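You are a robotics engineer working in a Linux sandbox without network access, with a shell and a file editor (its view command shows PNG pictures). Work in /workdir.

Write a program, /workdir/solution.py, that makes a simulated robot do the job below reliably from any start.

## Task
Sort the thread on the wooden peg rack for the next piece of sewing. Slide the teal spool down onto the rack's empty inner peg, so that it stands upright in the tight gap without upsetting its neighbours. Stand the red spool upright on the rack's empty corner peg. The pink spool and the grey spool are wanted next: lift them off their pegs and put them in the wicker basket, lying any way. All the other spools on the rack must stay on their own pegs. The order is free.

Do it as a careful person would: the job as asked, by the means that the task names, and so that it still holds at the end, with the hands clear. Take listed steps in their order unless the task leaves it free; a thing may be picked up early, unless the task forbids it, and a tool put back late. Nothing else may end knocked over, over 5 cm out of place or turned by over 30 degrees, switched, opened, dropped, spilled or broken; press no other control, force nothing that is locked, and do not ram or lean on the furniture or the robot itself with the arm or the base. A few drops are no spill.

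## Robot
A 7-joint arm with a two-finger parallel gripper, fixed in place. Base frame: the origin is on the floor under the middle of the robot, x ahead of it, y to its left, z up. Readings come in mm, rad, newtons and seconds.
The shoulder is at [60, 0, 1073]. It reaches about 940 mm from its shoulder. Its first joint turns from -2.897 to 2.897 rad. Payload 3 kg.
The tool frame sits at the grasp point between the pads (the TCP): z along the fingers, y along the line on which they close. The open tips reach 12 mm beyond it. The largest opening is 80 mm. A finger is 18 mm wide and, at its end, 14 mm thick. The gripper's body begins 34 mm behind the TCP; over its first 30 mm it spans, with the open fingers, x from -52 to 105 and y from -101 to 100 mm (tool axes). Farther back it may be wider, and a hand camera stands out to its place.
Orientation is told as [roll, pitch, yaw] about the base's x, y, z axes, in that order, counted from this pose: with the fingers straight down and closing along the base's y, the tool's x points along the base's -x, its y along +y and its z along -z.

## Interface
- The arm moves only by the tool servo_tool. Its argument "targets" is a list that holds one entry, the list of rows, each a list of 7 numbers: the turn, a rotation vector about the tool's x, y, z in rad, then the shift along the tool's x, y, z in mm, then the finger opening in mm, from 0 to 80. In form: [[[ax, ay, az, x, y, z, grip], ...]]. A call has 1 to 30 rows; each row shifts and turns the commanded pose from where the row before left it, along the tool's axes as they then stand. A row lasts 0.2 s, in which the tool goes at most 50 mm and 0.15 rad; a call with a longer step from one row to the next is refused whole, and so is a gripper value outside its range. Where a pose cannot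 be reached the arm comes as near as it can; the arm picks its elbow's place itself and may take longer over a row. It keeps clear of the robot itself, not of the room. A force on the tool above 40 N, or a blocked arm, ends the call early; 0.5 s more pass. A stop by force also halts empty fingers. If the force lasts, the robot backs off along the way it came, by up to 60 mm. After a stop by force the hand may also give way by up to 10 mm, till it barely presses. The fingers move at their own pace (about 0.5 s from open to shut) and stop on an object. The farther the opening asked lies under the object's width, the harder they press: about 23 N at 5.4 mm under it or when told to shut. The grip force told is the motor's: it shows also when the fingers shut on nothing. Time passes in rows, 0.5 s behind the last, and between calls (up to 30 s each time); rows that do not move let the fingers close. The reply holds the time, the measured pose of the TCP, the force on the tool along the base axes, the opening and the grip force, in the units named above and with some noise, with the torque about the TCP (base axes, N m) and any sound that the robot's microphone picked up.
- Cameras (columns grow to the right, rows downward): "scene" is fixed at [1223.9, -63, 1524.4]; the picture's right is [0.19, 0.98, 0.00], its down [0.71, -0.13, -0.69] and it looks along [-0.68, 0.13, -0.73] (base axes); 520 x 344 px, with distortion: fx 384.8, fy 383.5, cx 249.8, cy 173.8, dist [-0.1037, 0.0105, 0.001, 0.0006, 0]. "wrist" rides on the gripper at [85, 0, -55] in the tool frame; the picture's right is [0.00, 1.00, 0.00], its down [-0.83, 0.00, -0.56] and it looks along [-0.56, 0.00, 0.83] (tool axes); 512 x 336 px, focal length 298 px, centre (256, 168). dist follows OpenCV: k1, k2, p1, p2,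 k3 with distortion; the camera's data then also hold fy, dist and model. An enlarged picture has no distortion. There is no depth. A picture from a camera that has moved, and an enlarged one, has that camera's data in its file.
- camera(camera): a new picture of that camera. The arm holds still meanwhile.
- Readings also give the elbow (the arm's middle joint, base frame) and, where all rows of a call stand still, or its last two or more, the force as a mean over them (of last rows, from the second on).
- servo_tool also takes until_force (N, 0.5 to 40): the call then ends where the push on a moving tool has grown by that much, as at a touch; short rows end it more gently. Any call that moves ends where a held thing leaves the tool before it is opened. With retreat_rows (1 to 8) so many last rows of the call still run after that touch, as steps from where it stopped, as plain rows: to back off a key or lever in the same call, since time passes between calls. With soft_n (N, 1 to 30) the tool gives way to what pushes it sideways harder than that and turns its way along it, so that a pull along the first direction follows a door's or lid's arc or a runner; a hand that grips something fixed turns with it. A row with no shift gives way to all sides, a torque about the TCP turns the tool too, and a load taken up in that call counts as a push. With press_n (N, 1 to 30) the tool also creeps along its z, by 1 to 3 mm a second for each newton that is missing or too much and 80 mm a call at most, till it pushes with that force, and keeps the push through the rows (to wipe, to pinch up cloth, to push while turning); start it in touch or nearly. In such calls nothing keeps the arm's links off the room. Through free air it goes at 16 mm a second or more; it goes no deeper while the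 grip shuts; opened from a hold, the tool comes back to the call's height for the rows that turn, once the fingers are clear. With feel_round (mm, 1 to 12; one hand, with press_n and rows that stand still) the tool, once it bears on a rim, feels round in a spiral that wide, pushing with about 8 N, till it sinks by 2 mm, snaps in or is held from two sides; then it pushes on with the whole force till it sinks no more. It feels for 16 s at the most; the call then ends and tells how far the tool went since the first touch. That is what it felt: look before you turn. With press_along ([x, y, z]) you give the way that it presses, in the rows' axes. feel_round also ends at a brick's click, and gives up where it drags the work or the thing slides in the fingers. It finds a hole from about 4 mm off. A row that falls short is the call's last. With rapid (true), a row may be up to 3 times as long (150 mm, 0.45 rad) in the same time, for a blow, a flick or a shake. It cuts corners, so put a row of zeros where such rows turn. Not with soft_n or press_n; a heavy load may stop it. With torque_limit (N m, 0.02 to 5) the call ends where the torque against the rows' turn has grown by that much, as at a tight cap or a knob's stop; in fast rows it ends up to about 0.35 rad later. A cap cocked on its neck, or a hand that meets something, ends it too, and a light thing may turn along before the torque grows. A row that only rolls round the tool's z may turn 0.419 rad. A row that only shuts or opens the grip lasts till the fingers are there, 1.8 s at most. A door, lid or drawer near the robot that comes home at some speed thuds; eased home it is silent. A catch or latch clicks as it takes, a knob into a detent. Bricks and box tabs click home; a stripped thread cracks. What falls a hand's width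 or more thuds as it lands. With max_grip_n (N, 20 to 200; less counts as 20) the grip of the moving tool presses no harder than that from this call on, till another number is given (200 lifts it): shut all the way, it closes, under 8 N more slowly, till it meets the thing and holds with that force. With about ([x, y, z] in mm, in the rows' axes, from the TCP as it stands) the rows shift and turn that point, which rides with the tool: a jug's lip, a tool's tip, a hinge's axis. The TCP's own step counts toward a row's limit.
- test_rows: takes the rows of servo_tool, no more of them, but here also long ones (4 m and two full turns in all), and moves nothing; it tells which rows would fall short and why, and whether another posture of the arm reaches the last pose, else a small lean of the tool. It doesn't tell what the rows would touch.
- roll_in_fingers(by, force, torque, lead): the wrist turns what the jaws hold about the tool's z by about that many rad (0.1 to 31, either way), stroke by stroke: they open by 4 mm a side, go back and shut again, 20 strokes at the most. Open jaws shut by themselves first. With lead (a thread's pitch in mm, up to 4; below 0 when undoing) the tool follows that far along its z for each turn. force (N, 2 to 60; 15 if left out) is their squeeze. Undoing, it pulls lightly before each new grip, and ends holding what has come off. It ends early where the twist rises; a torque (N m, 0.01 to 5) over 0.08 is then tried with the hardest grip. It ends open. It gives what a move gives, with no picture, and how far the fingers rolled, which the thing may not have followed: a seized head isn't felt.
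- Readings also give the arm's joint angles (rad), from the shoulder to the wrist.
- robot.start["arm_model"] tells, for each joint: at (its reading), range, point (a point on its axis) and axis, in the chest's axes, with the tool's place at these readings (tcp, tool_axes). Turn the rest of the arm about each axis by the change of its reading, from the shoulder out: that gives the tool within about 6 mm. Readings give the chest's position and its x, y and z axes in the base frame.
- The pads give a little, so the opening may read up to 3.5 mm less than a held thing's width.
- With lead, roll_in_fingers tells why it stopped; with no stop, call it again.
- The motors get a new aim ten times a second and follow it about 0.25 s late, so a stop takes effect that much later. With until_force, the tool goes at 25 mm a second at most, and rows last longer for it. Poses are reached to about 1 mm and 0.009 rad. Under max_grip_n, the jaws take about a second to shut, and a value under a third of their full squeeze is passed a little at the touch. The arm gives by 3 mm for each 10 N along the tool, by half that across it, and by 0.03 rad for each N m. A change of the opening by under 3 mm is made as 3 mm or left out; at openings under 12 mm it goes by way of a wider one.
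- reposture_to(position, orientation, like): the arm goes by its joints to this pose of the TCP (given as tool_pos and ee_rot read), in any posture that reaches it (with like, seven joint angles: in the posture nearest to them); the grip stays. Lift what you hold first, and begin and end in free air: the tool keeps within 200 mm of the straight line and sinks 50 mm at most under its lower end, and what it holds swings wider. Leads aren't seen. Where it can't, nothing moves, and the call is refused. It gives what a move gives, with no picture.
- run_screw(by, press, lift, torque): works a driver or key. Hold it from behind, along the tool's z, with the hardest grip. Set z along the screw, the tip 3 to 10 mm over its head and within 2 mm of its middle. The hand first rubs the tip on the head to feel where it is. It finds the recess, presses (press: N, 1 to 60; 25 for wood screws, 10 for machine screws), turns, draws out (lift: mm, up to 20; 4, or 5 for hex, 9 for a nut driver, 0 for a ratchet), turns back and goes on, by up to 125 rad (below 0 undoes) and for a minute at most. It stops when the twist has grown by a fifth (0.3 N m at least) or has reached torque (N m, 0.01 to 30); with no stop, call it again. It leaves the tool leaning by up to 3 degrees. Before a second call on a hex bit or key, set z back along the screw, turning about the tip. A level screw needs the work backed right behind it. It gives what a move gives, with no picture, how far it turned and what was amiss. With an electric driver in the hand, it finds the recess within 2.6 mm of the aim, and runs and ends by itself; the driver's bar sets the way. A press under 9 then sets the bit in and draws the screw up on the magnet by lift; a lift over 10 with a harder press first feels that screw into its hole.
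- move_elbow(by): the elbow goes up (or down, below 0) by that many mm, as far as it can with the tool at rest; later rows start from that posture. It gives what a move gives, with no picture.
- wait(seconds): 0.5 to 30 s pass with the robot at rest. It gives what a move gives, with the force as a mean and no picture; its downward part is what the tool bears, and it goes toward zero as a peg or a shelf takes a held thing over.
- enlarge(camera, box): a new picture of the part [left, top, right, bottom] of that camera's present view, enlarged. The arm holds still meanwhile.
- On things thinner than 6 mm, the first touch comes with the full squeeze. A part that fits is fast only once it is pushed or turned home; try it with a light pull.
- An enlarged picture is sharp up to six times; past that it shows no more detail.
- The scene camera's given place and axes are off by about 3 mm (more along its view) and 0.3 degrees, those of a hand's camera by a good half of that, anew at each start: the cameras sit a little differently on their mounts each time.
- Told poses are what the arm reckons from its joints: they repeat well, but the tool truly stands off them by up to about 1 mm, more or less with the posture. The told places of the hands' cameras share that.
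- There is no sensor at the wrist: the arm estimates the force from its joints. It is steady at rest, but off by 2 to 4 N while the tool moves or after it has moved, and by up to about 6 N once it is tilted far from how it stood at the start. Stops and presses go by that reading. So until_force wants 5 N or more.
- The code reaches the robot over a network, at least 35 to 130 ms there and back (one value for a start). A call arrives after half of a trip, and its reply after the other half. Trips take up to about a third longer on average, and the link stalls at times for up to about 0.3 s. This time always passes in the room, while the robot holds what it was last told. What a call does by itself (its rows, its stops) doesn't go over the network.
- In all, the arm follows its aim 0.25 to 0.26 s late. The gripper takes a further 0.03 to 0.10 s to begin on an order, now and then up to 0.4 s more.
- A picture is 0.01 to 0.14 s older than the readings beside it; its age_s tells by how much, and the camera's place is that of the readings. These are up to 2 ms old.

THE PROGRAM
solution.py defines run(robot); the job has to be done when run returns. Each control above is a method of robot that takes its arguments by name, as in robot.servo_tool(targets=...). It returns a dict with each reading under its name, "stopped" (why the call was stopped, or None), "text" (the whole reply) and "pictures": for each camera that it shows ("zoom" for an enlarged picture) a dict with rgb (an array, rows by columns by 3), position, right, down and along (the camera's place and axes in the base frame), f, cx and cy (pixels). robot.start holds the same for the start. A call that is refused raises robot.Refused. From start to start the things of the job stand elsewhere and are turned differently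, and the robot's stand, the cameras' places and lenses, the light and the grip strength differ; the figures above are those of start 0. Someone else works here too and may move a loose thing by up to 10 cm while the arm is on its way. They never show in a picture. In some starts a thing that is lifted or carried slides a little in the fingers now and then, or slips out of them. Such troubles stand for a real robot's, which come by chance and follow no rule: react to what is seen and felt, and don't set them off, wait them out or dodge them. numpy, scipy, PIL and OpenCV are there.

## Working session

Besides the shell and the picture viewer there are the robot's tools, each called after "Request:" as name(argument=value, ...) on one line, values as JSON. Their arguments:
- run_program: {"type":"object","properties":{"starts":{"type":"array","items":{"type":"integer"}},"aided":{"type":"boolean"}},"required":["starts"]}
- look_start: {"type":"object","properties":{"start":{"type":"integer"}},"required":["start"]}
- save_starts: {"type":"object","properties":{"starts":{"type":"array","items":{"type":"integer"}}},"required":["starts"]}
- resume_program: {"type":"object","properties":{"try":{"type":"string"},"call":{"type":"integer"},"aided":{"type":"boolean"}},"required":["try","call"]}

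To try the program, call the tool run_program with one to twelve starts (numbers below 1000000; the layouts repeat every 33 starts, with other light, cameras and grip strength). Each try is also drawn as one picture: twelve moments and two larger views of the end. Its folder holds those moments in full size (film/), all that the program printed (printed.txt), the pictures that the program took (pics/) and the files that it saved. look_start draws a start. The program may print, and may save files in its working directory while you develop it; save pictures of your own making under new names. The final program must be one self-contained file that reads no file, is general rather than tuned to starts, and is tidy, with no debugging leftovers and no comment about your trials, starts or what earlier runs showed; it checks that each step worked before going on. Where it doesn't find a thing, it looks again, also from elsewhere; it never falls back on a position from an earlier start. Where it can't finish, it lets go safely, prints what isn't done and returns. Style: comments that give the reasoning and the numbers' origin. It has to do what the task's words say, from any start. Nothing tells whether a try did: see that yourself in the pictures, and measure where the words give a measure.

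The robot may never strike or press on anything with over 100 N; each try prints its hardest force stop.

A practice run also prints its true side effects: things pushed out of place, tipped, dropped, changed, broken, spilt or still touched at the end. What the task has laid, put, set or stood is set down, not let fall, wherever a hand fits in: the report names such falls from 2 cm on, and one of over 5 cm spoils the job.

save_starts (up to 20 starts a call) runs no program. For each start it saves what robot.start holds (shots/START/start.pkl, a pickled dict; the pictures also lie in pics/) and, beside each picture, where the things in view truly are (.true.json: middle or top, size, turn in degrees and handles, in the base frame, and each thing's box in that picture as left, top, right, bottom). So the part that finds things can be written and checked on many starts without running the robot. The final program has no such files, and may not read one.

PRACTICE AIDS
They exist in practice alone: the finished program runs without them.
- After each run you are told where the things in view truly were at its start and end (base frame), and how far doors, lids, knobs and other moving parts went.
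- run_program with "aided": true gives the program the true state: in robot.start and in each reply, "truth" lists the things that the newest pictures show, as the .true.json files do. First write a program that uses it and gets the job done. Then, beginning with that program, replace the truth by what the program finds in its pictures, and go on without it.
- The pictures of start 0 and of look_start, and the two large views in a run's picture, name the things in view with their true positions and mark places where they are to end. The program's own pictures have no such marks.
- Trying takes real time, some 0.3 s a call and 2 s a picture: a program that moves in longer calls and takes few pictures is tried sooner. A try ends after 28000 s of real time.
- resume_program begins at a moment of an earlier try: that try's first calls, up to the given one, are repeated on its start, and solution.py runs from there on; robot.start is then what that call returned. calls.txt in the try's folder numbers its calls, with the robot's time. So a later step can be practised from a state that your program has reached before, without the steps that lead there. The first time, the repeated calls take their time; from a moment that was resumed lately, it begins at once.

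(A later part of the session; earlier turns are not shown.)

Request:
run_program(starts=[0,3,6], aided=true)

```text
start 0: the program ran to its end; ended at 707 s after 539 calls; force stops 0; side effects: none; picture: runs/012_start0/film.png
truly, at the start (base frame, mm): thread spool middle [838.0, -157.0, 774.0], turned -85.0 degrees; front free rack peg top [776.0, 97.0, 764.0], turned -45.0 degrees; thread spool middle [595.0, 182.0, 774.0], turned 101.0 degrees; thread spool middle [691.0, 182.0, 788.0], turned -165.0 degrees; sewing basket middle [354.0, 431.0, 800.0], turned 123.0 degrees; thread spool middle [832.0, 41.0, 788.0], turned 35.0 degrees; thread spool middle [747.0, 125.0, 788.0], turned -85.0 degrees; thread spool middle [804.0, 69.0, 788.0], turned -5.0 degrees
truly, at the end (base frame, mm): thread spool middle [775.0, 98.0, 788.0], turned -116.0 degrees; front free rack peg top [775.0, 98.0, 764.0], turned -46.0 degrees; thread spool middle [724.0, 216.0, 788.0], turned 62.0 degrees; thread spool middle [311.0, 415.0, 782.0], turned 54.0 degrees; sewing basket middle [351.0, 433.0, 800.0], turned 123.0 degrees; thread spool middle [411.0, 430.0, 782.0], turned 156.0 degrees; thread spool middle [747.0, 127.0, 788.0], turned -86.0 degrees; thread spool middle [803.0, 70.0, 788.0], turned -6.0 degrees; thread spool middle [368.0, 385.0, 782.0], turned 33.0 degrees; thread spool middle [353.0, 458.0, 782.0], turned 80.0 degrees; stubby screwdriver middle [444.0, 600.0, 766.0], turned 127.0 degrees; tailors chalk middle [666.0, 407.0, 753.0], turned -20.0 degrees; lint brush middle [483.0, 634.0, 753.0], turned -31.0 degrees; empty bobbin middle [677.0, 573.0, 760.0], turned 79.0 degrees; bobbin middle [702.0, 544.0, 760.0],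 turned 110.0 degrees; empty bobbin middle [652.0, 602.0, 760.0], turned 48.0 degrees
truly, parts that move: speed pedal turns from 0 (shut) to 8 (open) degrees: -0 at the start, -0 to -0 on the way, -0 at the end
the teal spool slipped out of the fingers; looking again
the teal spool slipped out of the fingers; looking again
the red spool did not go onto its peg; looking again
the red spool did not go onto its peg; looking again
the hand met something on its way to the red spool; looking again
the hand met something on its way to the red spool; looking again
the hand met something on its way to the red spool; looking again
the hand met something on its way to the red spool; looking again
the hand met something on its way to the red spool; looking again
the grey spool slipped out of the fingers; looking again
{'teal': True, 'red': True, 'pink': True, 'grey': True}

start 3: the program ran to its end; ended at 1097 s after 746 calls; force stops 0; side effects: none; picture: runs/012_start3/film.png
truly, at the start (base frame, mm): thread spool middle [426.0, 414.0, 774.0], turned -6.0 degrees; front free rack peg top [430.0, 517.0, 764.0], turned 0.0 degrees; thread spool middle [365.0, 425.0, 774.0], turned -13.0 degrees; back free rack peg top [310.0, 563.0, 764.0], turned 0.0 degrees; thread spool middle [310.0, 517.0, 788.0], turned -120.0 degrees; sewing basket middle [20.0, 480.0, 800.0], turned 0.0 degrees; thread spool middle [510.0, 517.0, 788.0], turned 80.0 degrees; thread spool middle [390.0, 517.0, 788.0], turned -40.0 degrees; thread spool middle [470.0, 517.0, 788.0], turned 40.0 degrees; thread spool middle [40.0, 465.0, 782.0], turned -43.0 degrees; thread spool middle [350.0, 517.0, 788.0], turned -80.0 degrees; thread spool middle [350.0, 563.0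, 788.0], turned 40.0 degrees; thread spool middle [-30.0, 492.0, 782.0], turned -90.0 degrees; thread spool middle [390.0, 563.0, 788.0], turned 80.0 degrees; tailors chalk middle [134.0, 658.0, 753.0], turned 25.0 degrees; thread spool middle [430.0, 563.0, 788.0], turned 120.0 degrees
truly, at the end (base frame, mm): thread spool middle [429.0, 517.0, 788.0], turned -12.0 degrees; front free rack peg top [430.0, 517.0, 764.0], turned 0.0 degrees; thread spool middle [311.0, 562.0, 788.0], turned 76.0 degrees; back free rack peg top [310.0, 563.0, 764.0], turned 0.0 degrees; thread spool middle [-273.0, 536.0, 774.0], turned -57.0 degrees; sewing basket middle [20.0, 480.0, 800.0], turned -1.0 degrees; thread spool middle [279.0, 474.0, 761.0], turned -127.0 degrees; thread spool middle [390.0, 517.0, 788.0], turned -40.0 degrees; thread spool middle [470.0, 517.0, 788.0], turned 40.0 degrees; thread spool middle [350.0, 517.0, 788.0], turned -80.0 degrees; thread spool middle [350.0, 563.0, 788.0], turned 40.0 degrees; thread spool middle [390.0, 563.0, 788.0], turned 80.0 degrees; thread spool middle [430.0, 563.0, 788.0], turned 120.0 degrees; thread rack middle [410.0, 540.0, 776.0], turned 0.0 degrees; thread spool middle [470.0, 563.0, 788.0], turned 160.0 degrees; thread spool middle [510.0, 563.0, 788.0], turned -160.0 degrees
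truly, parts that move: speed pedal turns from 0 (shut) to 8 (open) degrees: -0 at the start, -0 to -0 on the way, -0 at the end
the teal spool did not go onto its peg; looking again
the red spool slipped out of the fingers; looking again
the pink spool did not come to rest where it should; looking again
the pink spool did not come to rest where it should; looking again
the pink spool did not come to rest where it should; looking again
the pink spool did not come to rest where it should; looking again
the pink spool did not come to rest where it should; looking again
the pink spool did not come to rest where it should; looking again
the pink spool did not come to rest where it should; looking again
the pink spool did not come to rest where it should; looking again
the pink spool did not come to rest where it should; looking again
the pink spool did not come to rest where it should; looking again
the pink spool did not come to rest where it should; looking again
the grey spool slipped out of the fingers; looking again
the hand does not fit round the grey spool; looking again
the hand does not fit round the grey spool; looking again
the hand does not fit round the grey spool; looking again
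the hand does not fit round the grey spool; looking again
the hand does not fit round the grey spool; looking again
the hand does not fit round the grey spool; looking again
the hand does not fit round the grey spool; looking again
the hand does not fit round the grey spool; looking again
the hand does not fit round the grey spool; looking again
the hand does not fit round the grey spool; looking again
the hand does not fit round the grey spool; looking again
the hand does not fit round the grey spool; looking again
the hand does not fit round the grey spool; looking again
{'teal': True, 'red': True, 'pink': False, 'grey': False}

start 6: the program ran to its end; ended at 237 s after 166 calls; force stops 0; side effects: none; picture: runs/012_start6/film.png
truly, at the start (base frame, mm): thread spool middle [499.0, 374.0, 774.0], turned -47.0 degrees; front free rack peg top [430.0, 517.0, 764.0], turned 0.0 degrees; thread spool middle [404.0, 392.0, 774.0], turned -126.0 degrees; back free rack peg top [310.0, 563.0, 764.0], turned 0.0 degrees; thread spool middle [310.0, 517.0, 788.0], turned -120.0 degrees; sewing basket middle [6.0, 431.0, 800.0], turned 3.0 degrees; thread spool middle [510.0, 517.0, 788.0], turned 80.0 degrees; thread spool middle [390.0, 517.0, 788.0], turned -40.0 degrees; thread spool middle [470.0, 517.0, 788.0], turned 40.0 degrees; thread spool middle [350.0, 517.0, 788.0], turned -80.0 degrees; thread spool middle [350.0, 563.0, 788.0], turned 40.0 degrees; thread spool middle [390.0, 563.0, 788.0], turned 80.0 degrees; thread spool middle [430.0, 563.0, 788.0], turned 120.0 degrees; thread rack middle [410.0, 540.0, 776.0], turned 0.0 degrees; thread spool middle [470.0, 563.0, 788.0], turned 160.0 degrees; thread spool middle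 [510.0, 563.0, 788.0], turned -160.0 degrees
truly, at the end (base frame, mm): thread spool middle [430.0, 516.0, 788.0], turned -107.0 degrees; front free rack peg top [431.0, 516.0, 764.0], turned 0.0 degrees; thread spool middle [310.0, 562.0, 788.0], turned -17.0 degrees; back free rack peg top [310.0, 561.0, 764.0], turned 0.0 degrees; thread spool middle [14.0, 479.0, 782.0], turned -66.0 degrees; sewing basket middle [6.0, 431.0, 800.0], turned 2.0 degrees; thread spool middle [-22.0, 380.0, 782.0], turned 32.0 degrees; thread spool middle [390.0, 516.0, 788.0], turned -40.0 degrees; thread spool middle [470.0, 516.0, 788.0], turned 40.0 degrees; thread spool middle [-44.0, 441.0, 782.0], turned -88.0 degrees; thread spool middle [27.0, 417.0, 782.0], turned -41.0 degrees; stubby screwdriver middle [-160.0, 638.0, 766.0], turned 172.0 degrees; tailors chalk middle [134.0, 658.0, 753.0], turned 25.0 degrees; lint brush middle [-156.0, 690.0, 753.0], turned 14.0 degrees; thread spool middle [350.0, 515.0, 788.0], turned -80.0 degrees; empty bobbin middle [-14.0, 787.0, 760.0], turned 93.0 degrees
truly, parts that move: speed pedal turns from 0 (shut) to 8 (open) degrees: -0 at the start, -0 to -0 on the way, -0 at the end
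the pink spool did not come to rest where it should; looking again
{'teal': True, 'red': True, 'pink': True, 'grey': True}
```

```bash
cd /workdir; ls; ls runs; wc -l src/*; cat src/a_base.py src/b_vision.py
```

```text
dev
pics
runs
shots
solution.py
src
start0
002_start1
004_start3
005_start3
006_start3
007_start0
007_start1
007_start2
007_start3
008_start0
008_start3
008_start4
008_start6
009_start1
010_start1
011_start1
011_start2
011_start4
011_start5
012_start0
012_start3
012_start6
  137 src/a_base.py
  337 src/b_vision.py
  146 src/c_fit.py
  187 src/d_arm.py
  118 src/e_world.py
  168 src/f_plan.py
  244 src/g_eyes.py
  164 src/h_job.py
 1501 total
"""Sorts the thread spools on the peg rack.

The teal spool goes onto the empty inner peg, the red one onto the empty corner peg, and the
pink and grey ones from their pegs into the basket. Each spool is handled in a loop of "find it,
plan, move it, look at the result", so a spool that is moved, slides or falls is simply found again.

Lengths are in mm and angles in rad; places are in the base frame unless told otherwise.
"""
import itertools
from collections import namedtuple

import cv2
import numpy as np
from scipy import ndimage
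from scipy.optimize import least_squares
from scipy.spatial.transform import Rotation

# ------------------------------------------------------------------------------------------------
# Sizes of the things, as measured. Where they stand is found anew in every run.
# ------------------------------------------------------------------------------------------------
TABLE_Z = 750.0
SPOOL_R, SPOOL_H = 12.0, 48.0
FACE_R, FLANGE_H = 11.5, 2.7            # the white discs at both ends; their edges are bevelled
THREAD_R, BORE_R = 11.3, 3.3
BOARD_HALF, BOARD_Z = np.array([125.0, 48.0]), TABLE_Z + 14
PEG_R, PEG_TOP = 2.5, BOARD_Z + 38
PEGS = np.array([(x, y) for y in (-23, 23) for x in range(-100, 101, 40)], float)   # rack's frame
CORNER_PEGS = (0, 5, 6, 11)
RACK_TOP = BOARD_Z + SPOOL_H
BASKET_HALF, BASKET_CORNER = np.array([158.0, 102.0]), 32.0     # the rim's outer outline
BASKET_FLOOR, BASKET_RIM = TABLE_Z + 8, TABLE_Z + 100
BASKET_WALL, BASKET_TAPER = 12.0, 0.12  # the rim's width; the wall comes in by 0.12 mm per mm down

# Thread colours in percent of the white of a spool's end. Only their direction in RGB is used,
# so "grey" stands for black and white thread too; brightness tells those three apart.
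THREADS = {"teal": (12, 27, 33), "red": (42, 12, 14), "pink": (62, 35, 44), "grey": (40, 39, 39),
           "purple": (29, 17, 35), "orange": (66, 34, 15), "brown": (34, 23, 17),
           "blue": (14, 19, 34), "green": (17, 30, 16), "yellow": (69, 55, 13)}

UP = np.array([0.0, 0.0, 1.0])

# A spool's axis points to its labelled end, which is the top.
Spool = namedtuple("Spool", "centre axis")


def standing(xy, support):
    return Spool(np.array([xy[0], xy[1], support + SPOOL_H / 2]), UP)


def is_on_end(spool):
    return abs(spool.axis[2]) > np.cos(np.radians(10))


def norm(v):
    return np.linalg.norm(v, axis=-1)


def unit(v):
    v = np.asarray(v, float)
    return v / np.maximum(norm(v), 1e-9)[..., None]


def across(axis):
    """Two unit vectors at right angles to an axis and to each other."""
    return np.linalg.svd(axis[None])[2][1:]


def wrap(angle):
    return (angle + np.pi) % (2 * np.pi) - np.pi


def flat(angle):
    """Level unit vectors that point along these azimuths."""
    return np.stack([np.cos(angle), np.sin(angle), np.zeros_like(angle)], -1)


def at_height(xy, z):
    xy = np.asarray(xy, float)[..., :2]
    return np.concatenate([xy, np.broadcast_to(z, xy.shape[:-1])[..., None]], -1)


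def grid(xs, ys):
    return np.stack(np.meshgrid(xs, ys), -1).reshape(-1, 2).astype(float)


def turned(xy, angle):
    c, s = np.cos(angle), np.sin(angle)
    return np.stack([c * xy[..., 0] - s * xy[..., 1], s * xy[..., 0] + c * xy[..., 1]], -1)


def to_base(frame, xy):
    """A frame is (x, y, yaw) on the table."""
    return frame[..., :2] + turned(np.asarray(xy, float), frame[..., 2])


def to_frame(frame, xy):
    return turned(np.asarray(xy, float)[..., :2] - frame[:2], -frame[2])


def beyond(a, b):
    """Signed distance from a right-angled edge, given how far a point is beyond its two faces."""
    return np.hypot(np.maximum(a, 0), np.maximum(b, 0)) + np.minimum(np.maximum(a, b), 0)


def outside_box(xy, half, corner=0.0):
    q = np.abs(xy) - half + corner
    return beyond(q[..., 0], q[..., 1]) - corner


def outside_spool(points, spool):
    d = points - spool.centre
    along = d @ spool.axis
    return beyond(norm(d - along[..., None] * spool.axis) - SPOOL_R, np.abs(along) - SPOOL_H / 2)


def spool_points(spool):
    """Points on a spool's sides and in the middle of its ends."""
    ring = SPOOL_R * flat(np.linspace(0, 2 * np.pi, 12, endpoint=False))[:, :2] @ across(spool.axis)
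    spine = spool.centre + np.linspace(-SPOOL_H / 2, SPOOL_H / 2, 5)[:, None] * spool.axis
    return (spine[:, None] + np.vstack([ring, np.zeros(3)])).reshape(-1, 3)


def maximise(score, start, spread, rounds=8, draws=300):
    """Cross-entropy search; score takes many guesses at once. Returns the best and its score."""
    rng = np.random.default_rng(0)
    best, mean, spread = np.array(start, float), np.array(start, float), np.array(spread, float)
    guesses = mean + spread * rng.standard_normal((draws, len(mean)))
    for _ in range(rounds):
        guesses[0] = best
        values = score(guesses)
        elite = guesses[np.argsort(-values)[:max(draws // 12, 10)]]
        best, mean = elite[0], elite.mean(0)
        covariance = 1.5 * np.cov(elite.T) + np.diag((0.01 * spread) ** 2)
        guesses = rng.multivariate_normal(mean, covariance, draws)
    return best, values.max()


# ------------------------------------------------------------------------------------------------
# Pictures
# ------------------------------------------------------------------------------------------------
class View:
    """A picture with its camera. The correction is a shift and a turn in the camera's own axes."""

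    def __init__(self, picture, correction=np.zeros(6)):
        self.rgb = np.asarray(picture["rgb"], np.float32)
        self.light = (self.rgb.min(axis=2) + self.rgb.mean(axis=2)) / 2    # high only for white
        self.size = np.array(self.rgb.shape[1::-1])
        self.hidden = np.zeros(self.light.shape, bool)
        self.f = np.array([picture["f"], picture.get("fy", picture["f"])], float)
        self.c = np.array([picture["cx"], picture["cy"]], float) - 0.5     # to pixel indices
        self.dist = None if picture.get("dist") is None else np.array(picture["dist"], float)
        u, _, vt = np.linalg.svd(np.array([picture[k] for k in ("right", "down", "along")]).T)
        self.told = np.array(picture["position"], float), u @ vt
        self.correct(correction)

    def correct(self, correction):
        position, axes = self.told
        self.position = position + axes @ correction[:3]
        self.axes = axes @ Rotation.from_rotvec(correction[3:6]).as_matrix()

    def project(self, points):
        q = (points - self.position) @ self.axes
        x, y = (q[..., i] / np.maximum(q[..., 2], 1e-3) for i in (0, 1))
        if self.dist is not None:
            k1, k2, p1, p2, k3 = self.dist
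            r2 = np.minimum(x * x + y * y, 1.5)     # the lens model folds back far outside the view
            gain = 1 + r2 * (k1 + r2 * (k2 + r2 * k3))
            x, y = (x * gain + 2 * p1 * x * y + p2 * (r2 + 2 * x * x),
                    y * gain + p1 * (r2 + 2 * y * y) + 2 * p2 * x * y)
        return np.clip(np.stack([x, y], -1) * self.f + self.c, -9999, 9999)

    def on_plane(self, pixels, z):
        """Where the rays through these pixels meet a level plane."""
        n = (np.reshape(pixels, (-1, 2)) - self.c) / self.f
        if self.dist is not None and len(n):
            n = cv2.undistortPoints(n[:, None], np.eye(3), self.dist)[:, 0]
        rays = np.c_[n, np.ones(len(n))] @ self.axes.T
        reach = (z - self.position[2]) / np.minimum(rays[:, 2:], -0.05)
        xy = (self.position + rays * reach)[:, :2]
        return xy[0] if np.shape(pixels) == (2,) else xy

    def sample(self, points, image):
        """The image's values at these points; NaN outside the picture."""
        uv = self.project(points).astype(np.float32)
        shape = uv.shape[:-1]
        uv = uv.reshape(-1, shape[-1], 2)
        values = cv2.remap(image, uv[..., 0], uv[..., 1], cv2.INTER_LINEAR,
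                           borderMode=cv2.BORDER_CONSTANT, borderValue=(np.nan,) * 4)
        return values.reshape(shape + image.shape[2:])

    def covered(self, things):
        """The part of the picture that is covered by convex things, each given by points."""
        mask = np.zeros(self.light.shape, np.uint8)
        for points in things:
            if np.all((points - self.position) @ self.axes[:, 2] > 0):
                cv2.fillConvexPoly(mask, cv2.convexHull(self.project(points).astype(np.int32)), 1)
        return cv2.dilate(mask, np.ones((5, 5))) > 0

    def masked(self, image):
        image = np.array(image, np.float32)
        image[self.hidden] = np.nan
        return image

    def sees(self, points):
        return np.isfinite(self.sample(np.atleast_2d(points), self.masked(self.light)))

    def pixel_size(self, point):
        return norm(point - self.position) / self.f[0]

    def log_colour(self, blur):
        return np.log(cv2.GaussianBlur(self.rgb, (0, 0), blur) + 4)     # + 4 tames noise in the dark

    def plan_grid(self, z, step):
        """Points on a level plane that cover the picture, as far as the arm could reach."""
        pixels = grid(*(np.linspace(0, n - 1, 5) for n in self.size))
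        xy = np.clip(self.on_plane(pixels, z), -1050, 1050)
        axes = (np.arange(low, high + step, step) for low, high in zip(xy.min(0), xy.max(0)))
        return at_height(np.stack(np.meshgrid(*axes), -1), z)


def peaks(score, least, spacing, most):
    """Indices of the highest local maxima of a map."""
    found = (score == cv2.dilate(score, np.ones((spacing, spacing)))) & (score > least)
    return sorted(zip(*np.nonzero(found)), key=lambda index: -score[index])[:most]


# ------------------------------------------------------------------------------------------------
# Standing spools: a white disc with a dark bore
# ------------------------------------------------------------------------------------------------
End = namedtuple("End", "pixel white")      # the bore's middle, and the colour of the disc


def end_candidates(view, z):
    """Places on a level plane that look like a white ring, darker inside and around."""
    step = 1.5
    places = view.plan_grid(z, step)
    plan = view.sample(places, view.light)
    radius = np.hypot(*np.mgrid[-12:13, -12:13]) * step

    def ring(inner, outer):
        kernel = np.clip(np.minimum(outer - radius, radius - inner) / step + 0.5, 0, 1)
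        return cv2.filter2D(np.nan_to_num(plan), -1, kernel / kernel.sum())

    bore, face, around = ring(-step, 2.5), ring(5.5, 10), ring(13.5, 16.5)
    score = np.minimum(face - bore, 1.5 * (face - around)) / (face + 20) * np.isfinite(plan)
    found = peaks(score, 0.1, 9, 60)
    return np.array([places[index][:2] for index in found]).reshape(-1, 2)


def steepest(slopes, offsets):
    """Where each row of slopes is highest, to a fraction of a step; NaN if that is out of view."""
    rows = np.arange(len(slopes))
    index = np.clip(np.nan_to_num(slopes, nan=np.inf).argmax(1), 1, len(offsets) - 2)
    a, b, c = (slopes[rows, index + k] for k in (-1, 0, 1))
    fraction = np.clip(0.5 * (a - c) / np.minimum(a - 2 * b + c, -1e-6), -1, 1)
    return offsets[index] + fraction * (offsets[1] - offsets[0])


def fit_circle(points, noise):
    """The middle of a circle through the points, and the share of them that lie on it."""
    circle, weights = np.r_[points.mean(0), BORE_R], np.ones(len(points))
    for _ in range(8):
        slope = np.c_[unit(points - circle[:2]), np.ones(len(points))] * weights[:, None]
        miss = norm(points - circle[:2]) - circle[2]
        circle += np.linalg.lstsq(slope, miss * weights, rcond=None)[0]
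        miss = norm(points - circle[:2]) - circle[2]
        weights = 1 / (1 + (miss / noise) ** 2)
    return circle[:2], np.mean(np.abs(miss) < 2 * noise)


def measure_end(view, xy, z):
    """Measures the spool end near xy by the edge of its bore. None if it is not one."""
    spokes = flat(np.linspace(0, 2 * np.pi, 48, endpoint=False))[:, :2]
    radii = np.arange(0, 9.5, 0.1)
    near_bore, on_face = (radii > 1.2) & (radii < 5.8), radii > 5.5
    pixel_size = view.pixel_size(at_height(xy, z))
    light, centre = view.masked(view.light), xy
    for _ in range(3):
        points = at_height(centre + spokes[:, None] * radii[:, None], z)
        profiles = view.sample(points, light)
        slopes = ndimage.gaussian_filter1d(profiles, max(6 * pixel_size, 1.5), axis=1, order=1)
        edge = centre + spokes * steepest(slopes[:, near_bore], radii[near_bore])[:, None]
        if np.isnan(edge).any():
            return None
        centre, roundness = fit_circle(edge, max(0.15, 0.3 * pixel_size))
        if norm(centre - xy) > 4:
            return None
    face = np.nanmedian(profiles[:, on_face], axis=1)
    dark_bore = profiles[:, radii < 2].mean() < 0.72 * np.median(face)
    even_face = np.percentile(face, 15) > 0.55 * np.median(face)     # a shadow may cross it
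    if not (roundness > 0.7 and dark_bore and even_face):
        return None
    white = np.nanmedian(view.sample(points[:, on_face], view.rgb), axis=(0, 1))
    return End(view.project(at_height(centre, z)), white)


def find_ends(view, z):
    """All spool ends that show at about this height."""
    ends = []
    for xy in end_candidates(view, z):
        end = measure_end(view, xy, z)
        if end and all(norm(end.pixel - other.pixel) > 3 for other in ends):
            ends.append(end)
    return ends


def thread_samples(view, spool, others):
    """Colours on the part of a standing spool's thread that shows in a picture."""
    top = spool.centre + UP * SPOOL_H / 2
    sight = view.position - top
    # The upper part of the thread is the least shaded by neighbours.
    angles, depths = grid(np.arctan2(sight[1], sight[0]) + np.linspace(-0.7, 0.7, 7), range(9, 23, 2)).T
    points = top + THREAD_R * flat(angles) - UP * depths[:, None]
    # From straight above the thread is only a glossy sliver.
    clear = view.sees(points) & (norm(sight[:2]) > 0.25 * sight[2])
    rays = points[:, None] + unit(view.position - points)[:, None] * np.arange(4, 70, 4)[:, None]
    for other in others:
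        if other is not spool:
            clear &= outside_spool(rays, other).min(1) > 1.5
    return view.sample(points, view.rgb)[clear]


def name_spools(colours):
    """Which of these thread colours, by peg, are the pink and the grey one."""
    def gap(peg, name):
        return norm(unit(colours[peg]) - unit(THREADS[name]))

    def all_like(name):
        return [peg for peg in colours if min(THREADS, key=lambda other: gap(peg, other)) == name]

    # Black, grey and white thread are all neutral. Black is under half as bright as grey, and grey
    # is the darker one of the other two.
    light = [peg for peg in all_like("grey") if colours[peg].mean() > 0.6 * np.mean(THREADS["grey"])]
    pegs = {"pink": min(all_like("pink"), key=lambda peg: gap(peg, "pink"), default=None),
            "grey": min(light, key=lambda peg: colours[peg].mean(), default=None)}
    return {peg: name for name, peg in pegs.items() if peg is not None}


# ------------------------------------------------------------------------------------------------
# The rack: a lattice of spool ends
# ------------------------------------------------------------------------------------------------
def match_pegs(rack, tops, tolerance):
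    """Pairs (index of a top, index of its peg)."""
    gaps = norm(tops[:, None] - to_base(rack, PEGS))
    return [(i, int(row.argmin())) for i, row in enumerate(gaps) if row.min() < tolerance]


def align_rack(rack, tops, pairs):
    """The rack's frame fitted to the paired tops; the old yaw counts as much as a 20 mm lever."""
    seen, pegs = tops[[i for i, _ in pairs]], PEGS[[peg for _, peg in pairs]]
    a, b = turned(pegs - pegs.mean(0), rack[2]), seen - seen.mean(0)
    yaw = rack[2] + np.arctan2(np.sum(a[:, 0] * b[:, 1] - a[:, 1] * b[:, 0]), np.sum(a * b) + 400)
    return np.r_[seen.mean(0) - turned(pegs.mean(0), yaw), yaw]


def find_rack(tops, tolerance):
    """The frame of the lattice that explains most tops, with its y away from the robot, or None."""
    best, best_score = None, 0
    for i, j in zip(*np.nonzero(np.abs(norm(tops[:, None] - tops) - 80) < tolerance)):
        yaw = np.arctan2(*(tops[j] - tops[i])[::-1])       # two tops, two pegs apart in one row
        if flat(yaw + np.pi / 2)[:2] @ tops[i] < 0:
            continue
        racks = np.c_[tops[i] - turned(PEGS, yaw), np.full(len(PEGS), yaw)]
        gaps = norm(to_base(racks[:, None], PEGS)[:, :, None] - tops).min(2)
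        scores = np.clip(1 - (gaps / (1.5 * tolerance)) ** 2, 0, None).sum(1)
        if scores.max() > best_score:
            best, best_score = racks[scores.argmax()], scores.max()
    if best_score < 5:      # fewer than half of the spools could be a chance pattern
        return None
    return align_rack(best, tops, match_pegs(best, tops, 1.5 * tolerance))


def refit_rack(view, rack, pegs):
    """The rack's frame from the bores on these pegs, if it has moved by 3 mm at most. Else None.

    The height of the tops is fitted too, so that an error in the camera's height does no harm.
    """
    ends = {peg: measure_end(view, to_base(rack, PEGS[peg]), RACK_TOP) for peg in pegs}
    pegs = [peg for peg in pegs if ends[peg]]
    if len(pegs) < 3:
        return None
    pixels = np.array([ends[peg].pixel for peg in pegs])

    def misses(x):
        errors = view.on_plane(pixels, RACK_TOP + x[3]) - to_base(x[:3], PEGS[pegs])
        return np.r_[errors.ravel() / 0.2, wrap(x[2] - rack[2]) / 0.02, x[3] / 1.5]

    return least_squares(misses, np.r_[rack, 0], x_scale="jac", loss="soft_l1").x[:3]


def calibrate(rack, sightings):
    """The wrist camera's mounting error and the rack's frame, from the lattice seen from all round.

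    A sighting is a view and its ends by peg. Each view may also be off by itself, since
    the arm's told pose is off by up to a millimetre, depending on its posture.
    """
    def misses(x):
        errors = [x[:3] / 2.5, x[3:6] / 0.004, x[9:] / 0.5]       # the stated tolerances
        for (view, ends), shift in zip(sightings, x[9:].reshape(-1, 3)):
            view.correct(x[:6])
            seen = view.on_plane([end.pixel for end in ends.values()], RACK_TOP + shift[2]) + shift[:2]
            errors.append((seen - to_base(x[6:9], PEGS[list(ends)])).ravel() / 0.2)
        return np.concatenate(errors)

    start = np.r_[np.zeros(6), rack, np.zeros(3 * len(sightings))]
    x = least_squares(misses, start, x_scale="jac", loss="soft_l1", f_scale=2.0).x
    misses(x)       # leaves the views corrected
    return x[:6], x[6:9]


# ------------------------------------------------------------------------------------------------
# The basket: warm in colour against the blue table, and rough against the brown floor
# ------------------------------------------------------------------------------------------------
def warmth(view, blur):
    colour = view.log_colour(blur)
    return colour[..., 0] - colour[..., 2]


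def spot_basket(view):
    """The basket's rough frame, searched for all over a picture. None if it is not in it."""
    step = 6.0
    places = view.plan_grid(BASKET_RIM - 25, step)     # a side view shows the walls as well as the rim
    fine, coarse = (view.log_colour(blur)[..., 0] for blur in (0.7, 2.5))
    roughness = cv2.GaussianBlur(np.minimum(np.abs(fine - coarse), 0.12), (0, 0), 2.5)
    warm = warmth(view, 2.0)
    warm -= np.percentile(warm, 5)      # the table is the coolest large thing, whatever the cast
    wicker = np.clip((warm - 0.3) / 0.25, 0, 1) * np.clip((roughness - 0.015) / 0.025, 0, 1)
    plan = np.nan_to_num(view.sample(places, view.masked(wicker)), nan=0.25)
    offsets = np.stack(np.meshgrid(*[np.arange(-38, 39) * step] * 2), -1)
    best, best_score = None, 0.35
    for yaw in np.radians(np.arange(0, 180, 6)):
        out = outside_box(turned(offsets, -yaw), BASKET_HALF, BASKET_CORNER)
        inside, around = out < 0, (out > 10) & (out < 40)
        score = cv2.filter2D(plan, -1, inside / inside.sum() - 0.7 * around / around.sum(),
                             borderType=cv2.BORDER_CONSTANT)
        index = np.unravel_index(score.argmax(), score.shape)
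        if score[index] > best_score:
            best, best_score = np.r_[places[index][:2], yaw], score[index]
    return best


def rim_outline():
    """Points along the straight parts of the rim's outer edge, and their outward normals."""
    points, normals = [], []
    for axis in (0, 1):
        extent = BASKET_HALF[1 - axis] - BASKET_CORNER
        for sign in (-1, 1):
            for along in np.arange(-extent, extent + 1, 7):
                points.append(np.roll([sign * BASKET_HALF[axis], along], axis))
                normals.append(np.roll([sign, 0.0], axis))
    return np.array(points), np.array(normals)


def fit_basket(view, basket):
    """Fits the rim's outline in a picture from above. None unless it shows well on three sides."""
    points, normals = rim_outline()
    z = BASKET_RIM - BASKET_WALL / 2
    for reach, spread in ((16, (20, 20, 0.12)), (8, (6, 6, 0.04)), (3, (2, 2, 0.01))):
        blur = max(0.4 * reach / view.pixel_size(at_height(basket, z)), 0.8)
        image = view.masked(warmth(view, blur))

        def contrast(frames):
            inner, outer = (view.sample(at_height(to_base(frames[:, None], points + k * normals), z),
                                        image) for k in (-reach, reach))
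            return np.clip(inner - outer, -0.1, 0.4)

        # Points out of view count as a weak edge, so the fit neither seeks nor shuns them.
        basket, _ = maximise(lambda frames: np.nan_to_num(contrast(frames), nan=0.12).mean(1),
                             basket, spread, rounds=6)
    sharp = np.nan_to_num(contrast(basket[None])[0]) > 0.1
    sides = sum(np.sum(sharp[(normals == n).all(1)]) >= 7 for n in np.unique(normals, axis=0))
    return basket if sides >= 3 else None
```

```bash
cd /workdir; cat src/c_fit.py src/d_arm.py
```

```text
# ------------------------------------------------------------------------------------------------
# A spool in any pose, held or fallen: fitted by its outline
# ------------------------------------------------------------------------------------------------
def unlikeness(view, name, white):
    """How far each pixel is from this thread's colour; shade and gloss account for up to about 1."""
    gap = view.log_colour(0.8) - np.log(white * THREADS[name] / 100 + 4)
    brightness = gap.mean(2)
    leeway = 0.14 + 0.3 * np.std(np.log(THREADS[name]))     # gloss pales a strong colour most
    return np.hypot(norm(gap - brightness[..., None]) / leeway, (brightness / 1.2) ** 2).astype(np.float32)


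class Outline:
    """Scores spool poses in a picture, from 0 to 1, by the contrast `reach` mm across their edges."""

    def __init__(self, view, unlike, place, reach, others):
        blur = max(0.6 * reach / view.pixel_size(place), 0.7)
        colour = view.log_colour(blur)
        brightness = colour.mean(2, keepdims=True)
        # A change of hue tells of an edge better than one of brightness, which shadows make too.
        self.colour = brightness + 4 * (colour - brightness)
        self.light = np.log(cv2.GaussianBlur(view.light, (0, 0), blur) + 4)
        self.like = cv2.GaussianBlur(np.exp(-0.5 * unlike ** 4), (0, 0), blur)
        nearer = [spool_points(other) for other in others
                  if norm(other.centre - view.position) < norm(place - view.position)]
        hidden = view.hidden | view.covered(nearer)
        self.colour[hidden] = self.light[hidden] = self.like[hidden] = np.nan
        self.view, self.reach = view, reach

    def __call__(self, centres, axes):
        centres, axes = centres[:, None], axes[:, None]
        sight = self.view.position - centres
        side = unit(np.cross(axes, sight))
        front = np.cross(side, axes)
        near = np.sign(np.sum(sight * axes, -1))        # which end faces the camera

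        def sample(image, along, angle, radius):
            spokes = front * np.cos(angle)[..., None] + side * np.sin(angle)[..., None]
            points = centres + axes * np.asarray(along)[..., None] + spokes * radius
            return self.view.sample(points, image)

        def edge(outer, inner):
            """Change across an edge less the change along it, so that a mere texture scores nothing."""
            outer, inner = sample(self.colour, *outer), sample(self.colour, *inner)
            along = np.nan_to_num(norm(np.gradient(inner, axis=1)))
            return np.tanh(2 * norm(outer - inner)) - 0.7 * np.tanh(2 * along)

        def step_up(outer, inner):
            return np.tanh(3 * (sample(self.light, *outer) - sample(self.light, *inner)))

        def average(terms):
            """What is hidden counts half, so that a fit neither seeks nor shuns it much."""
            return np.nansum(terms, 1) / np.sum(np.where(np.isnan(terms), 0.5, 1), 1)

        reach, end, thread_end = self.reach, SPOOL_H / 2, SPOOL_H / 2 - FLANGE_H
        length, arc = np.linspace(-18, 18, 9), np.linspace(-1.1, 1.1, 7)
        ring = np.linspace(0, 2 * np.pi, 8, endpoint=False)
        tangent = np.arccos(THREAD_R / np.maximum(np.sum(sight * front, -1), THREAD_R))
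        terms = [edge((length, angle, THREAD_R + reach), (length, angle, THREAD_R - reach))
                 for angle in (-tangent, tangent)]
        for sign in (-near, near):
            terms.append(step_up((sign * (thread_end + reach), arc, SPOOL_R),
                                 (sign * (thread_end - reach), arc, SPOOL_R)))
        back = np.pi + arc * 1.2
        terms.append(edge((near * (end + reach), back, FACE_R + reach), (near * end, back, FACE_R - reach)))
        terms.append(step_up((near * end, ring, BORE_R + reach), (near * end, ring, max(BORE_R - reach, 0))))
        thread = sample(self.like, np.repeat(length[::2], 3), np.tile(arc[1::2], 5), THREAD_R)
        # Seen end on, the sides shrink to nothing and any round blot would do.
        aside = np.minimum(np.sum(unit(sight) * front, -1)[:, 0] / 0.4, 1)
        return average(np.concatenate(terms, 1)) * (0.25 + 0.75 * average(thread)) * aside


# (reach, spread of the centre, spread of the axis), from a rough guess down to a close picture
WIDE, ROUGH, CLOSE, FINE = (3.0, 10.0, 0.3), (2.2, 5.0, 0.15), (1.2, 2.5, 0.07), (0.5, 0.8, 0.02)


def fit_spool(views, name, white, others, spool, stages, penalty=lambda centres, axes: 0):
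    """Refines a spool's pose in stages. Returns it and the score of its outline."""
    maps = [unlikeness(view, name, white) for view in views]
    for reach, shift, tilt in stages:
        outlines = [Outline(*pair, spool.centre, reach, others) for pair in zip(views, maps)]

        def poses(x):
            return spool.centre + x[..., :3], unit(spool.axis + x[..., 3:] @ across(spool.axis))

        def score(x):
            strayed = np.maximum(norm(x[:, :3]) / shift - 4, 0)
            return (np.mean([outline(*poses(x)) for outline in outlines], 0)
                    - penalty(*poses(x)) - 0.1 * strayed)

        best, quality = maximise(score, np.zeros(5), [shift] * 3 + [tilt] * 2, rounds=10)
        spool = Spool(*poses(best))
    return spool, quality


def spot_spools(view, name, white, others, place, within):
    """What may be the named spool near a place, in any pose: (score, spool), the best first."""
    def is_wanted(point):
        # A known spool lies on the same line of sight, whatever depth was guessed for it.
        ray = point + np.c_[np.arange(-24, 25, 4)] * unit(point - view.position)
        return norm((point - place)[:2]) < within and all(
            norm(ray - other.centre).min() > SPOOL_R for other in others)

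    guesses = [standing(view.on_plane(end.pixel, top), top - SPOOL_H)
               for end in find_ends(view, RACK_TOP - 7) for top in (TABLE_Z + SPOOL_H, RACK_TOP)]
    # Blobs of the thread's colour are tried standing, lying and leaning, from low down on the
    # table to high up on other spools.
    unlike = unlikeness(view, name, white)
    like = ~(view.hidden | view.covered(map(spool_points, others))) / (1 + (unlike / 0.6) ** 2)
    size = 6 / view.pixel_size(place)
    blobs = cv2.GaussianBlur(like, (0, 0), size) - 0.9 * cv2.GaussianBlur(like, (0, 0), 2.5 * size)
    seeds = [pixel[::-1] for pixel in peaks(blobs, 0.06, int(3 * size) + 1, 60)
             if norm(view.on_plane(pixel[::-1], place[2]) - place[:2]) < within]
    azimuths = np.radians(np.arange(0, 360, 15))
    axes = np.vstack([UP, flat(azimuths[:12]), unit(flat(azimuths[::3]) + UP)])
    jitter = grid(range(-12, 13, 3), range(-12, 13, 3))
    for pixel in seeds[:12]:
        centres = np.vstack([at_height(view.on_plane(pixel, z) + jitter, z)
                             for z in TABLE_Z + np.array([12, 26, 60])])
        centres, tried = np.repeat(centres, len(axes), 0), np.tile(axes, (len(centres), 1))
        scores = Outline(view, unlike, centres[0], ROUGH[0], others)(centres, tried)
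        if scores.max() > 0.2:
            guesses.append(Spool(centres[scores.argmax()], tried[scores.argmax()]))
    found = []
    fits = [fit_spool([view], name, white, others, guess, (ROUGH, CLOSE))
            for guess in guesses if is_wanted(guess.centre)]
    for spool, score in sorted(fits, key=lambda fit: -fit[1]):
        if is_wanted(spool.centre):
            found.append((score, spool))
            others = [*others, spool]
    return found


def print_on_end(view, spool, sign):
    """How dark the finest marks on one end are, as a share of its white. None if it does not show."""
    face = spool.centre + sign * spool.axis * SPOOL_H / 2
    if unit(view.position - face) @ spool.axis * sign < 0.35:
        return None
    offsets = np.stack(np.meshgrid(*[np.arange(-11, 11, 0.15)] * 2), -1)
    plan = view.sample(face + offsets @ across(spool.axis), view.masked(view.light))
    ring = (norm(offsets) > 5.5) & (norm(offsets) < 9.5)
    if np.isnan(plan[ring]).any():
        return None
    # Closing fills in strokes of print, but leaves the edges of shadows as they are.
    plan = cv2.GaussianBlur(np.nan_to_num(plan), (0, 0), 1.0)
    filled = cv2.morphologyEx(plan, cv2.MORPH_CLOSE, np.ones((11, 11)))
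    return np.percentile(1 - plan[ring] / np.maximum(filled[ring], 1), 97)
# ------------------------------------------------------------------------------------------------
# The hand and its moves
#
# A pose is (x, y, z, heading, lean). The heading is the azimuth of the hand's camera side; a
# positive lean lifts that side. The fingers always close along a level line.
# ------------------------------------------------------------------------------------------------
SHOULDER = np.array([60.0, 0.0, 1073.0])
CAMERA, CAMERA_SIGHT = np.array([85.0, 0.0, -55.0]), np.array([-0.56, 0.0, 0.83])   # tool's frame
DOWNWARD = np.diag([-1.0, 1.0, -1.0])       # the tool's axes at a reading of zero
TIP = 12.0                                  # the fingertips, beyond the TCP
TOUCH_N = 6.0                               # just over the error of the force estimate
TRAVEL_Z = 940.0                            # an empty hand at any lean clears the basket's rim


class Setback(Exception):
    """A step did not go as planned. The hand has to clear off and look again."""


def make_pose(position, heading, lean=0.0):
    """Poses from their parts, which may be arrays."""
    parts = np.broadcast_arrays(*np.moveaxis(np.asarray(position, float), -1, 0), heading, lean)
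    return np.stack(parts, -1)


def raised(pose, by):
    return pose + np.array([0, 0, by, 0, 0])


def tool_axes(poses):
    out, lean = flat(poses[..., 3]), poses[..., 4:]
    x, z = out * np.cos(lean) + UP * np.sin(lean), out * np.sin(lean) - UP * np.cos(lean)
    return np.stack([x, np.cross(z, x), z], -1)


def carried(poses, points):
    """Points of the tool's frame, in the base frame at each of these poses."""
    return poses[..., None, :3] + points @ tool_axes(poses).swapaxes(-1, -2)


def wrist_roll(poses):
    """The heading as seen from the shoulder, unwound to where the last joint has its range."""
    bearing = np.arctan2(poses[..., 1] - SHOULDER[1], poses[..., 0] - SHOULDER[0])
    return (poses[..., 3] - bearing - np.radians(45)) % (2 * np.pi) + np.radians(45)


def ease(poses):
    """How well the arm reaches these poses, in mm to spare; a degree of roll counts as 1 mm."""
    z = tool_axes(poses)[..., 2]
    out = poses[..., :3] - SHOULDER
    # The arm's wrist lies 207 mm behind the TCP and 88 mm off the tool's axis, toward the shoulder.
    stretch = norm(out - 207 * z - 88 * unit(out - z * np.sum(out * z, -1, keepdims=True)))
    roll = 145 - np.abs(np.degrees(wrist_roll(poses)) - 225)
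    return np.minimum(np.minimum(700 - stretch, stretch - 260), roll)


def between(start, goal, step):
    """Poses along a straight move, at most `step` mm and 0.12 rad apart, the start left out."""
    goal = goal.copy()
    swing = np.arctan2(*(goal[:2] - SHOULDER[:2])[::-1]) - np.arctan2(*(start[:2] - SHOULDER[:2])[::-1])
    goal[3] = start[3] + wrap(swing) + wrist_roll(goal) - wrist_roll(start)
    count = int(max(norm(goal[:3] - start[:3]) / step, norm(goal[3:] - start[3:]) / 0.12)) + 1
    return np.linspace(start, goal, count + 1)[1:]


def box_points(x, y, z, step):
    """Points on the faces of a box."""
    sides = [np.linspace(low, high, int((high - low) / step) + 2) for low, high in (x, y, z)]
    points = np.stack(np.meshgrid(*sides), -1).reshape(-1, 3)
    return points[((points == points.min(0)) | (points == points.max(0))).any(1)]


def finger_points(opening, side):
    """A finger is 18 mm wide and 14 mm thick at the pad, and thickens to 26 mm at the hand's body."""
    points = box_points((-9, 9), (0, 1), (-34, TIP), 7)
    thickness = np.interp(points[:, 2], (-34, -6), (26, 14))
    points[:, 1] = side * (opening / 2 + points[:, 1] * thickness)
    return points


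# The housing, the box at its back, the camera with its bracket, and the arm's last link.
HAND_BODY = np.vstack([box_points((-25, 25), (-102, 102), (-100, -34), 14),
                       box_points((-53, -25), (-18, 18), (-90, -36), 14),
                       box_points((73, 95), (-15, 15), (-70, -46), 14),
                       box_points((25, 109), (-15, 15), (-100, -67), 14),
                       box_points((-50, 50), (-50, 50), (-200, -100), 30)])


def hand_points(opening):
    return np.vstack([HAND_BODY, finger_points(opening, -1), finger_points(opening, 1)])


class Arm:
    """Turns poses into rows, and keeps the latest readings."""

    def __init__(self, robot):
        self.robot = robot
        self.read(robot.start)
        self.aim = self.position, self.axes     # the commanded pose, from which rows count
        self.opening = min(self.width, 80.0)

    def read(self, reply):
        self.position = np.array(reply["tool_pos"], float)
        self.axes = Rotation.from_euler("xyz", reply["ee_rot"]).as_matrix() @ DOWNWARD
        self.width = reply["grip_width"]

    @property
    def pose(self):
        x, y, z = self.axes.T
        return make_pose(self.position, np.arctan2(y[0], -y[1]), np.arctan2(x[2], -z[2]))

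    @property
    def holding(self):
        """Shut on something as thick as a spool, of which the pads give up to 3.5 mm."""
        return self.opening == 0 and 2 * THREAD_R - 3.5 < self.width < 2 * SPOOL_R + 2

    def rows(self, places):
        rows, (position, axes) = [], self.aim
        for next_position, next_axes in places:
            turn = Rotation.from_matrix(axes.T @ next_axes).as_rotvec()
            rows.append([*turn.tolist(), *((next_position - position) @ axes).tolist(),
                         float(self.opening)])
            position, axes = next_position, next_axes
        return rows

    def send(self, places, **options):
        """Moves through these (position, axes). Tells whether the arm got there unhindered."""
        for first in range(0, len(places), 30):
            batch = places[first:first + 30]
            reply = self.robot.servo_tool(targets=[self.rows(batch)], **options)
            self.read(reply)
            position, axes = batch[-1]
            twist = Rotation.from_matrix(axes.T @ self.axes).magnitude()
            if reply["stopped"] or norm(position - self.position) > 6 or twist > 0.04:
                self.aim = self.position, self.axes     # rows now count from where it stopped
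                return False
            # Half of each small miss is put down to the aim, so that none builds up.
            self.aim = (position + self.position) / 2, axes
        return True

    def follow(self, poses, **options):
        return self.send([(pose[:3], tool_axes(pose)) for pose in poses], **options)

    def move(self, pose, step=30):
        if not self.follow(between(self.pose, pose, step)):
            raise Setback("the arm did not get where it was sent")

    def shift(self, offset, step, **options):
        """Moves by an offset, without turning."""
        position, axes = self.aim
        count = int(norm(offset) / step) + 1
        return self.send([(position + offset * (k + 1) / count, axes) for k in range(count)], **options)

    def feel_down(self, distance):
        """Goes down slowly. Tells whether it touched something before the end."""
        return not self.shift(-UP * distance, 4, until_force=TOUCH_N)

    def jaws(self, opening):
        self.opening = float(opening)
        self.send([self.aim])

    def route(self, pose):
        """Waypoints to a pose: up, across and down, or straight there if it is close by."""
        here = self.pose
        if norm(pose[:2] - here[:2]) < 15 and norm(wrap(pose[3:] - here[3:])) < 0.1:
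            return [pose]
        return [raised(end, max(TRAVEL_Z - end[2], 0)) for end in (here, pose)] + [pose]

    def travel(self, pose):
        start, poses = self.pose, []
        for waypoint in self.route(pose):
            if np.abs(waypoint - start).max() > 0.01:
                poses.extend(between(start, waypoint, 35))
                start = waypoint
        if not self.follow(poses):
            raise Setback("the arm did not get where it was sent")

    def first_reachable(self, options, waypoints):
        """The first option whose waypoints the robot says it can go through, or None."""
        for option in options:
            start, poses = self.pose, []
            for waypoint in waypoints(option):
                poses.extend(between(start, waypoint, 50)[::-6][::-1])   # long rows are allowed here
                start = waypoint
            rows = self.rows([(pose[:3], tool_axes(pose)) for pose in poses])
            if "would fall short" not in self.robot.test_rows(targets=[rows])["text"]:
                return option.copy()
        return None
```

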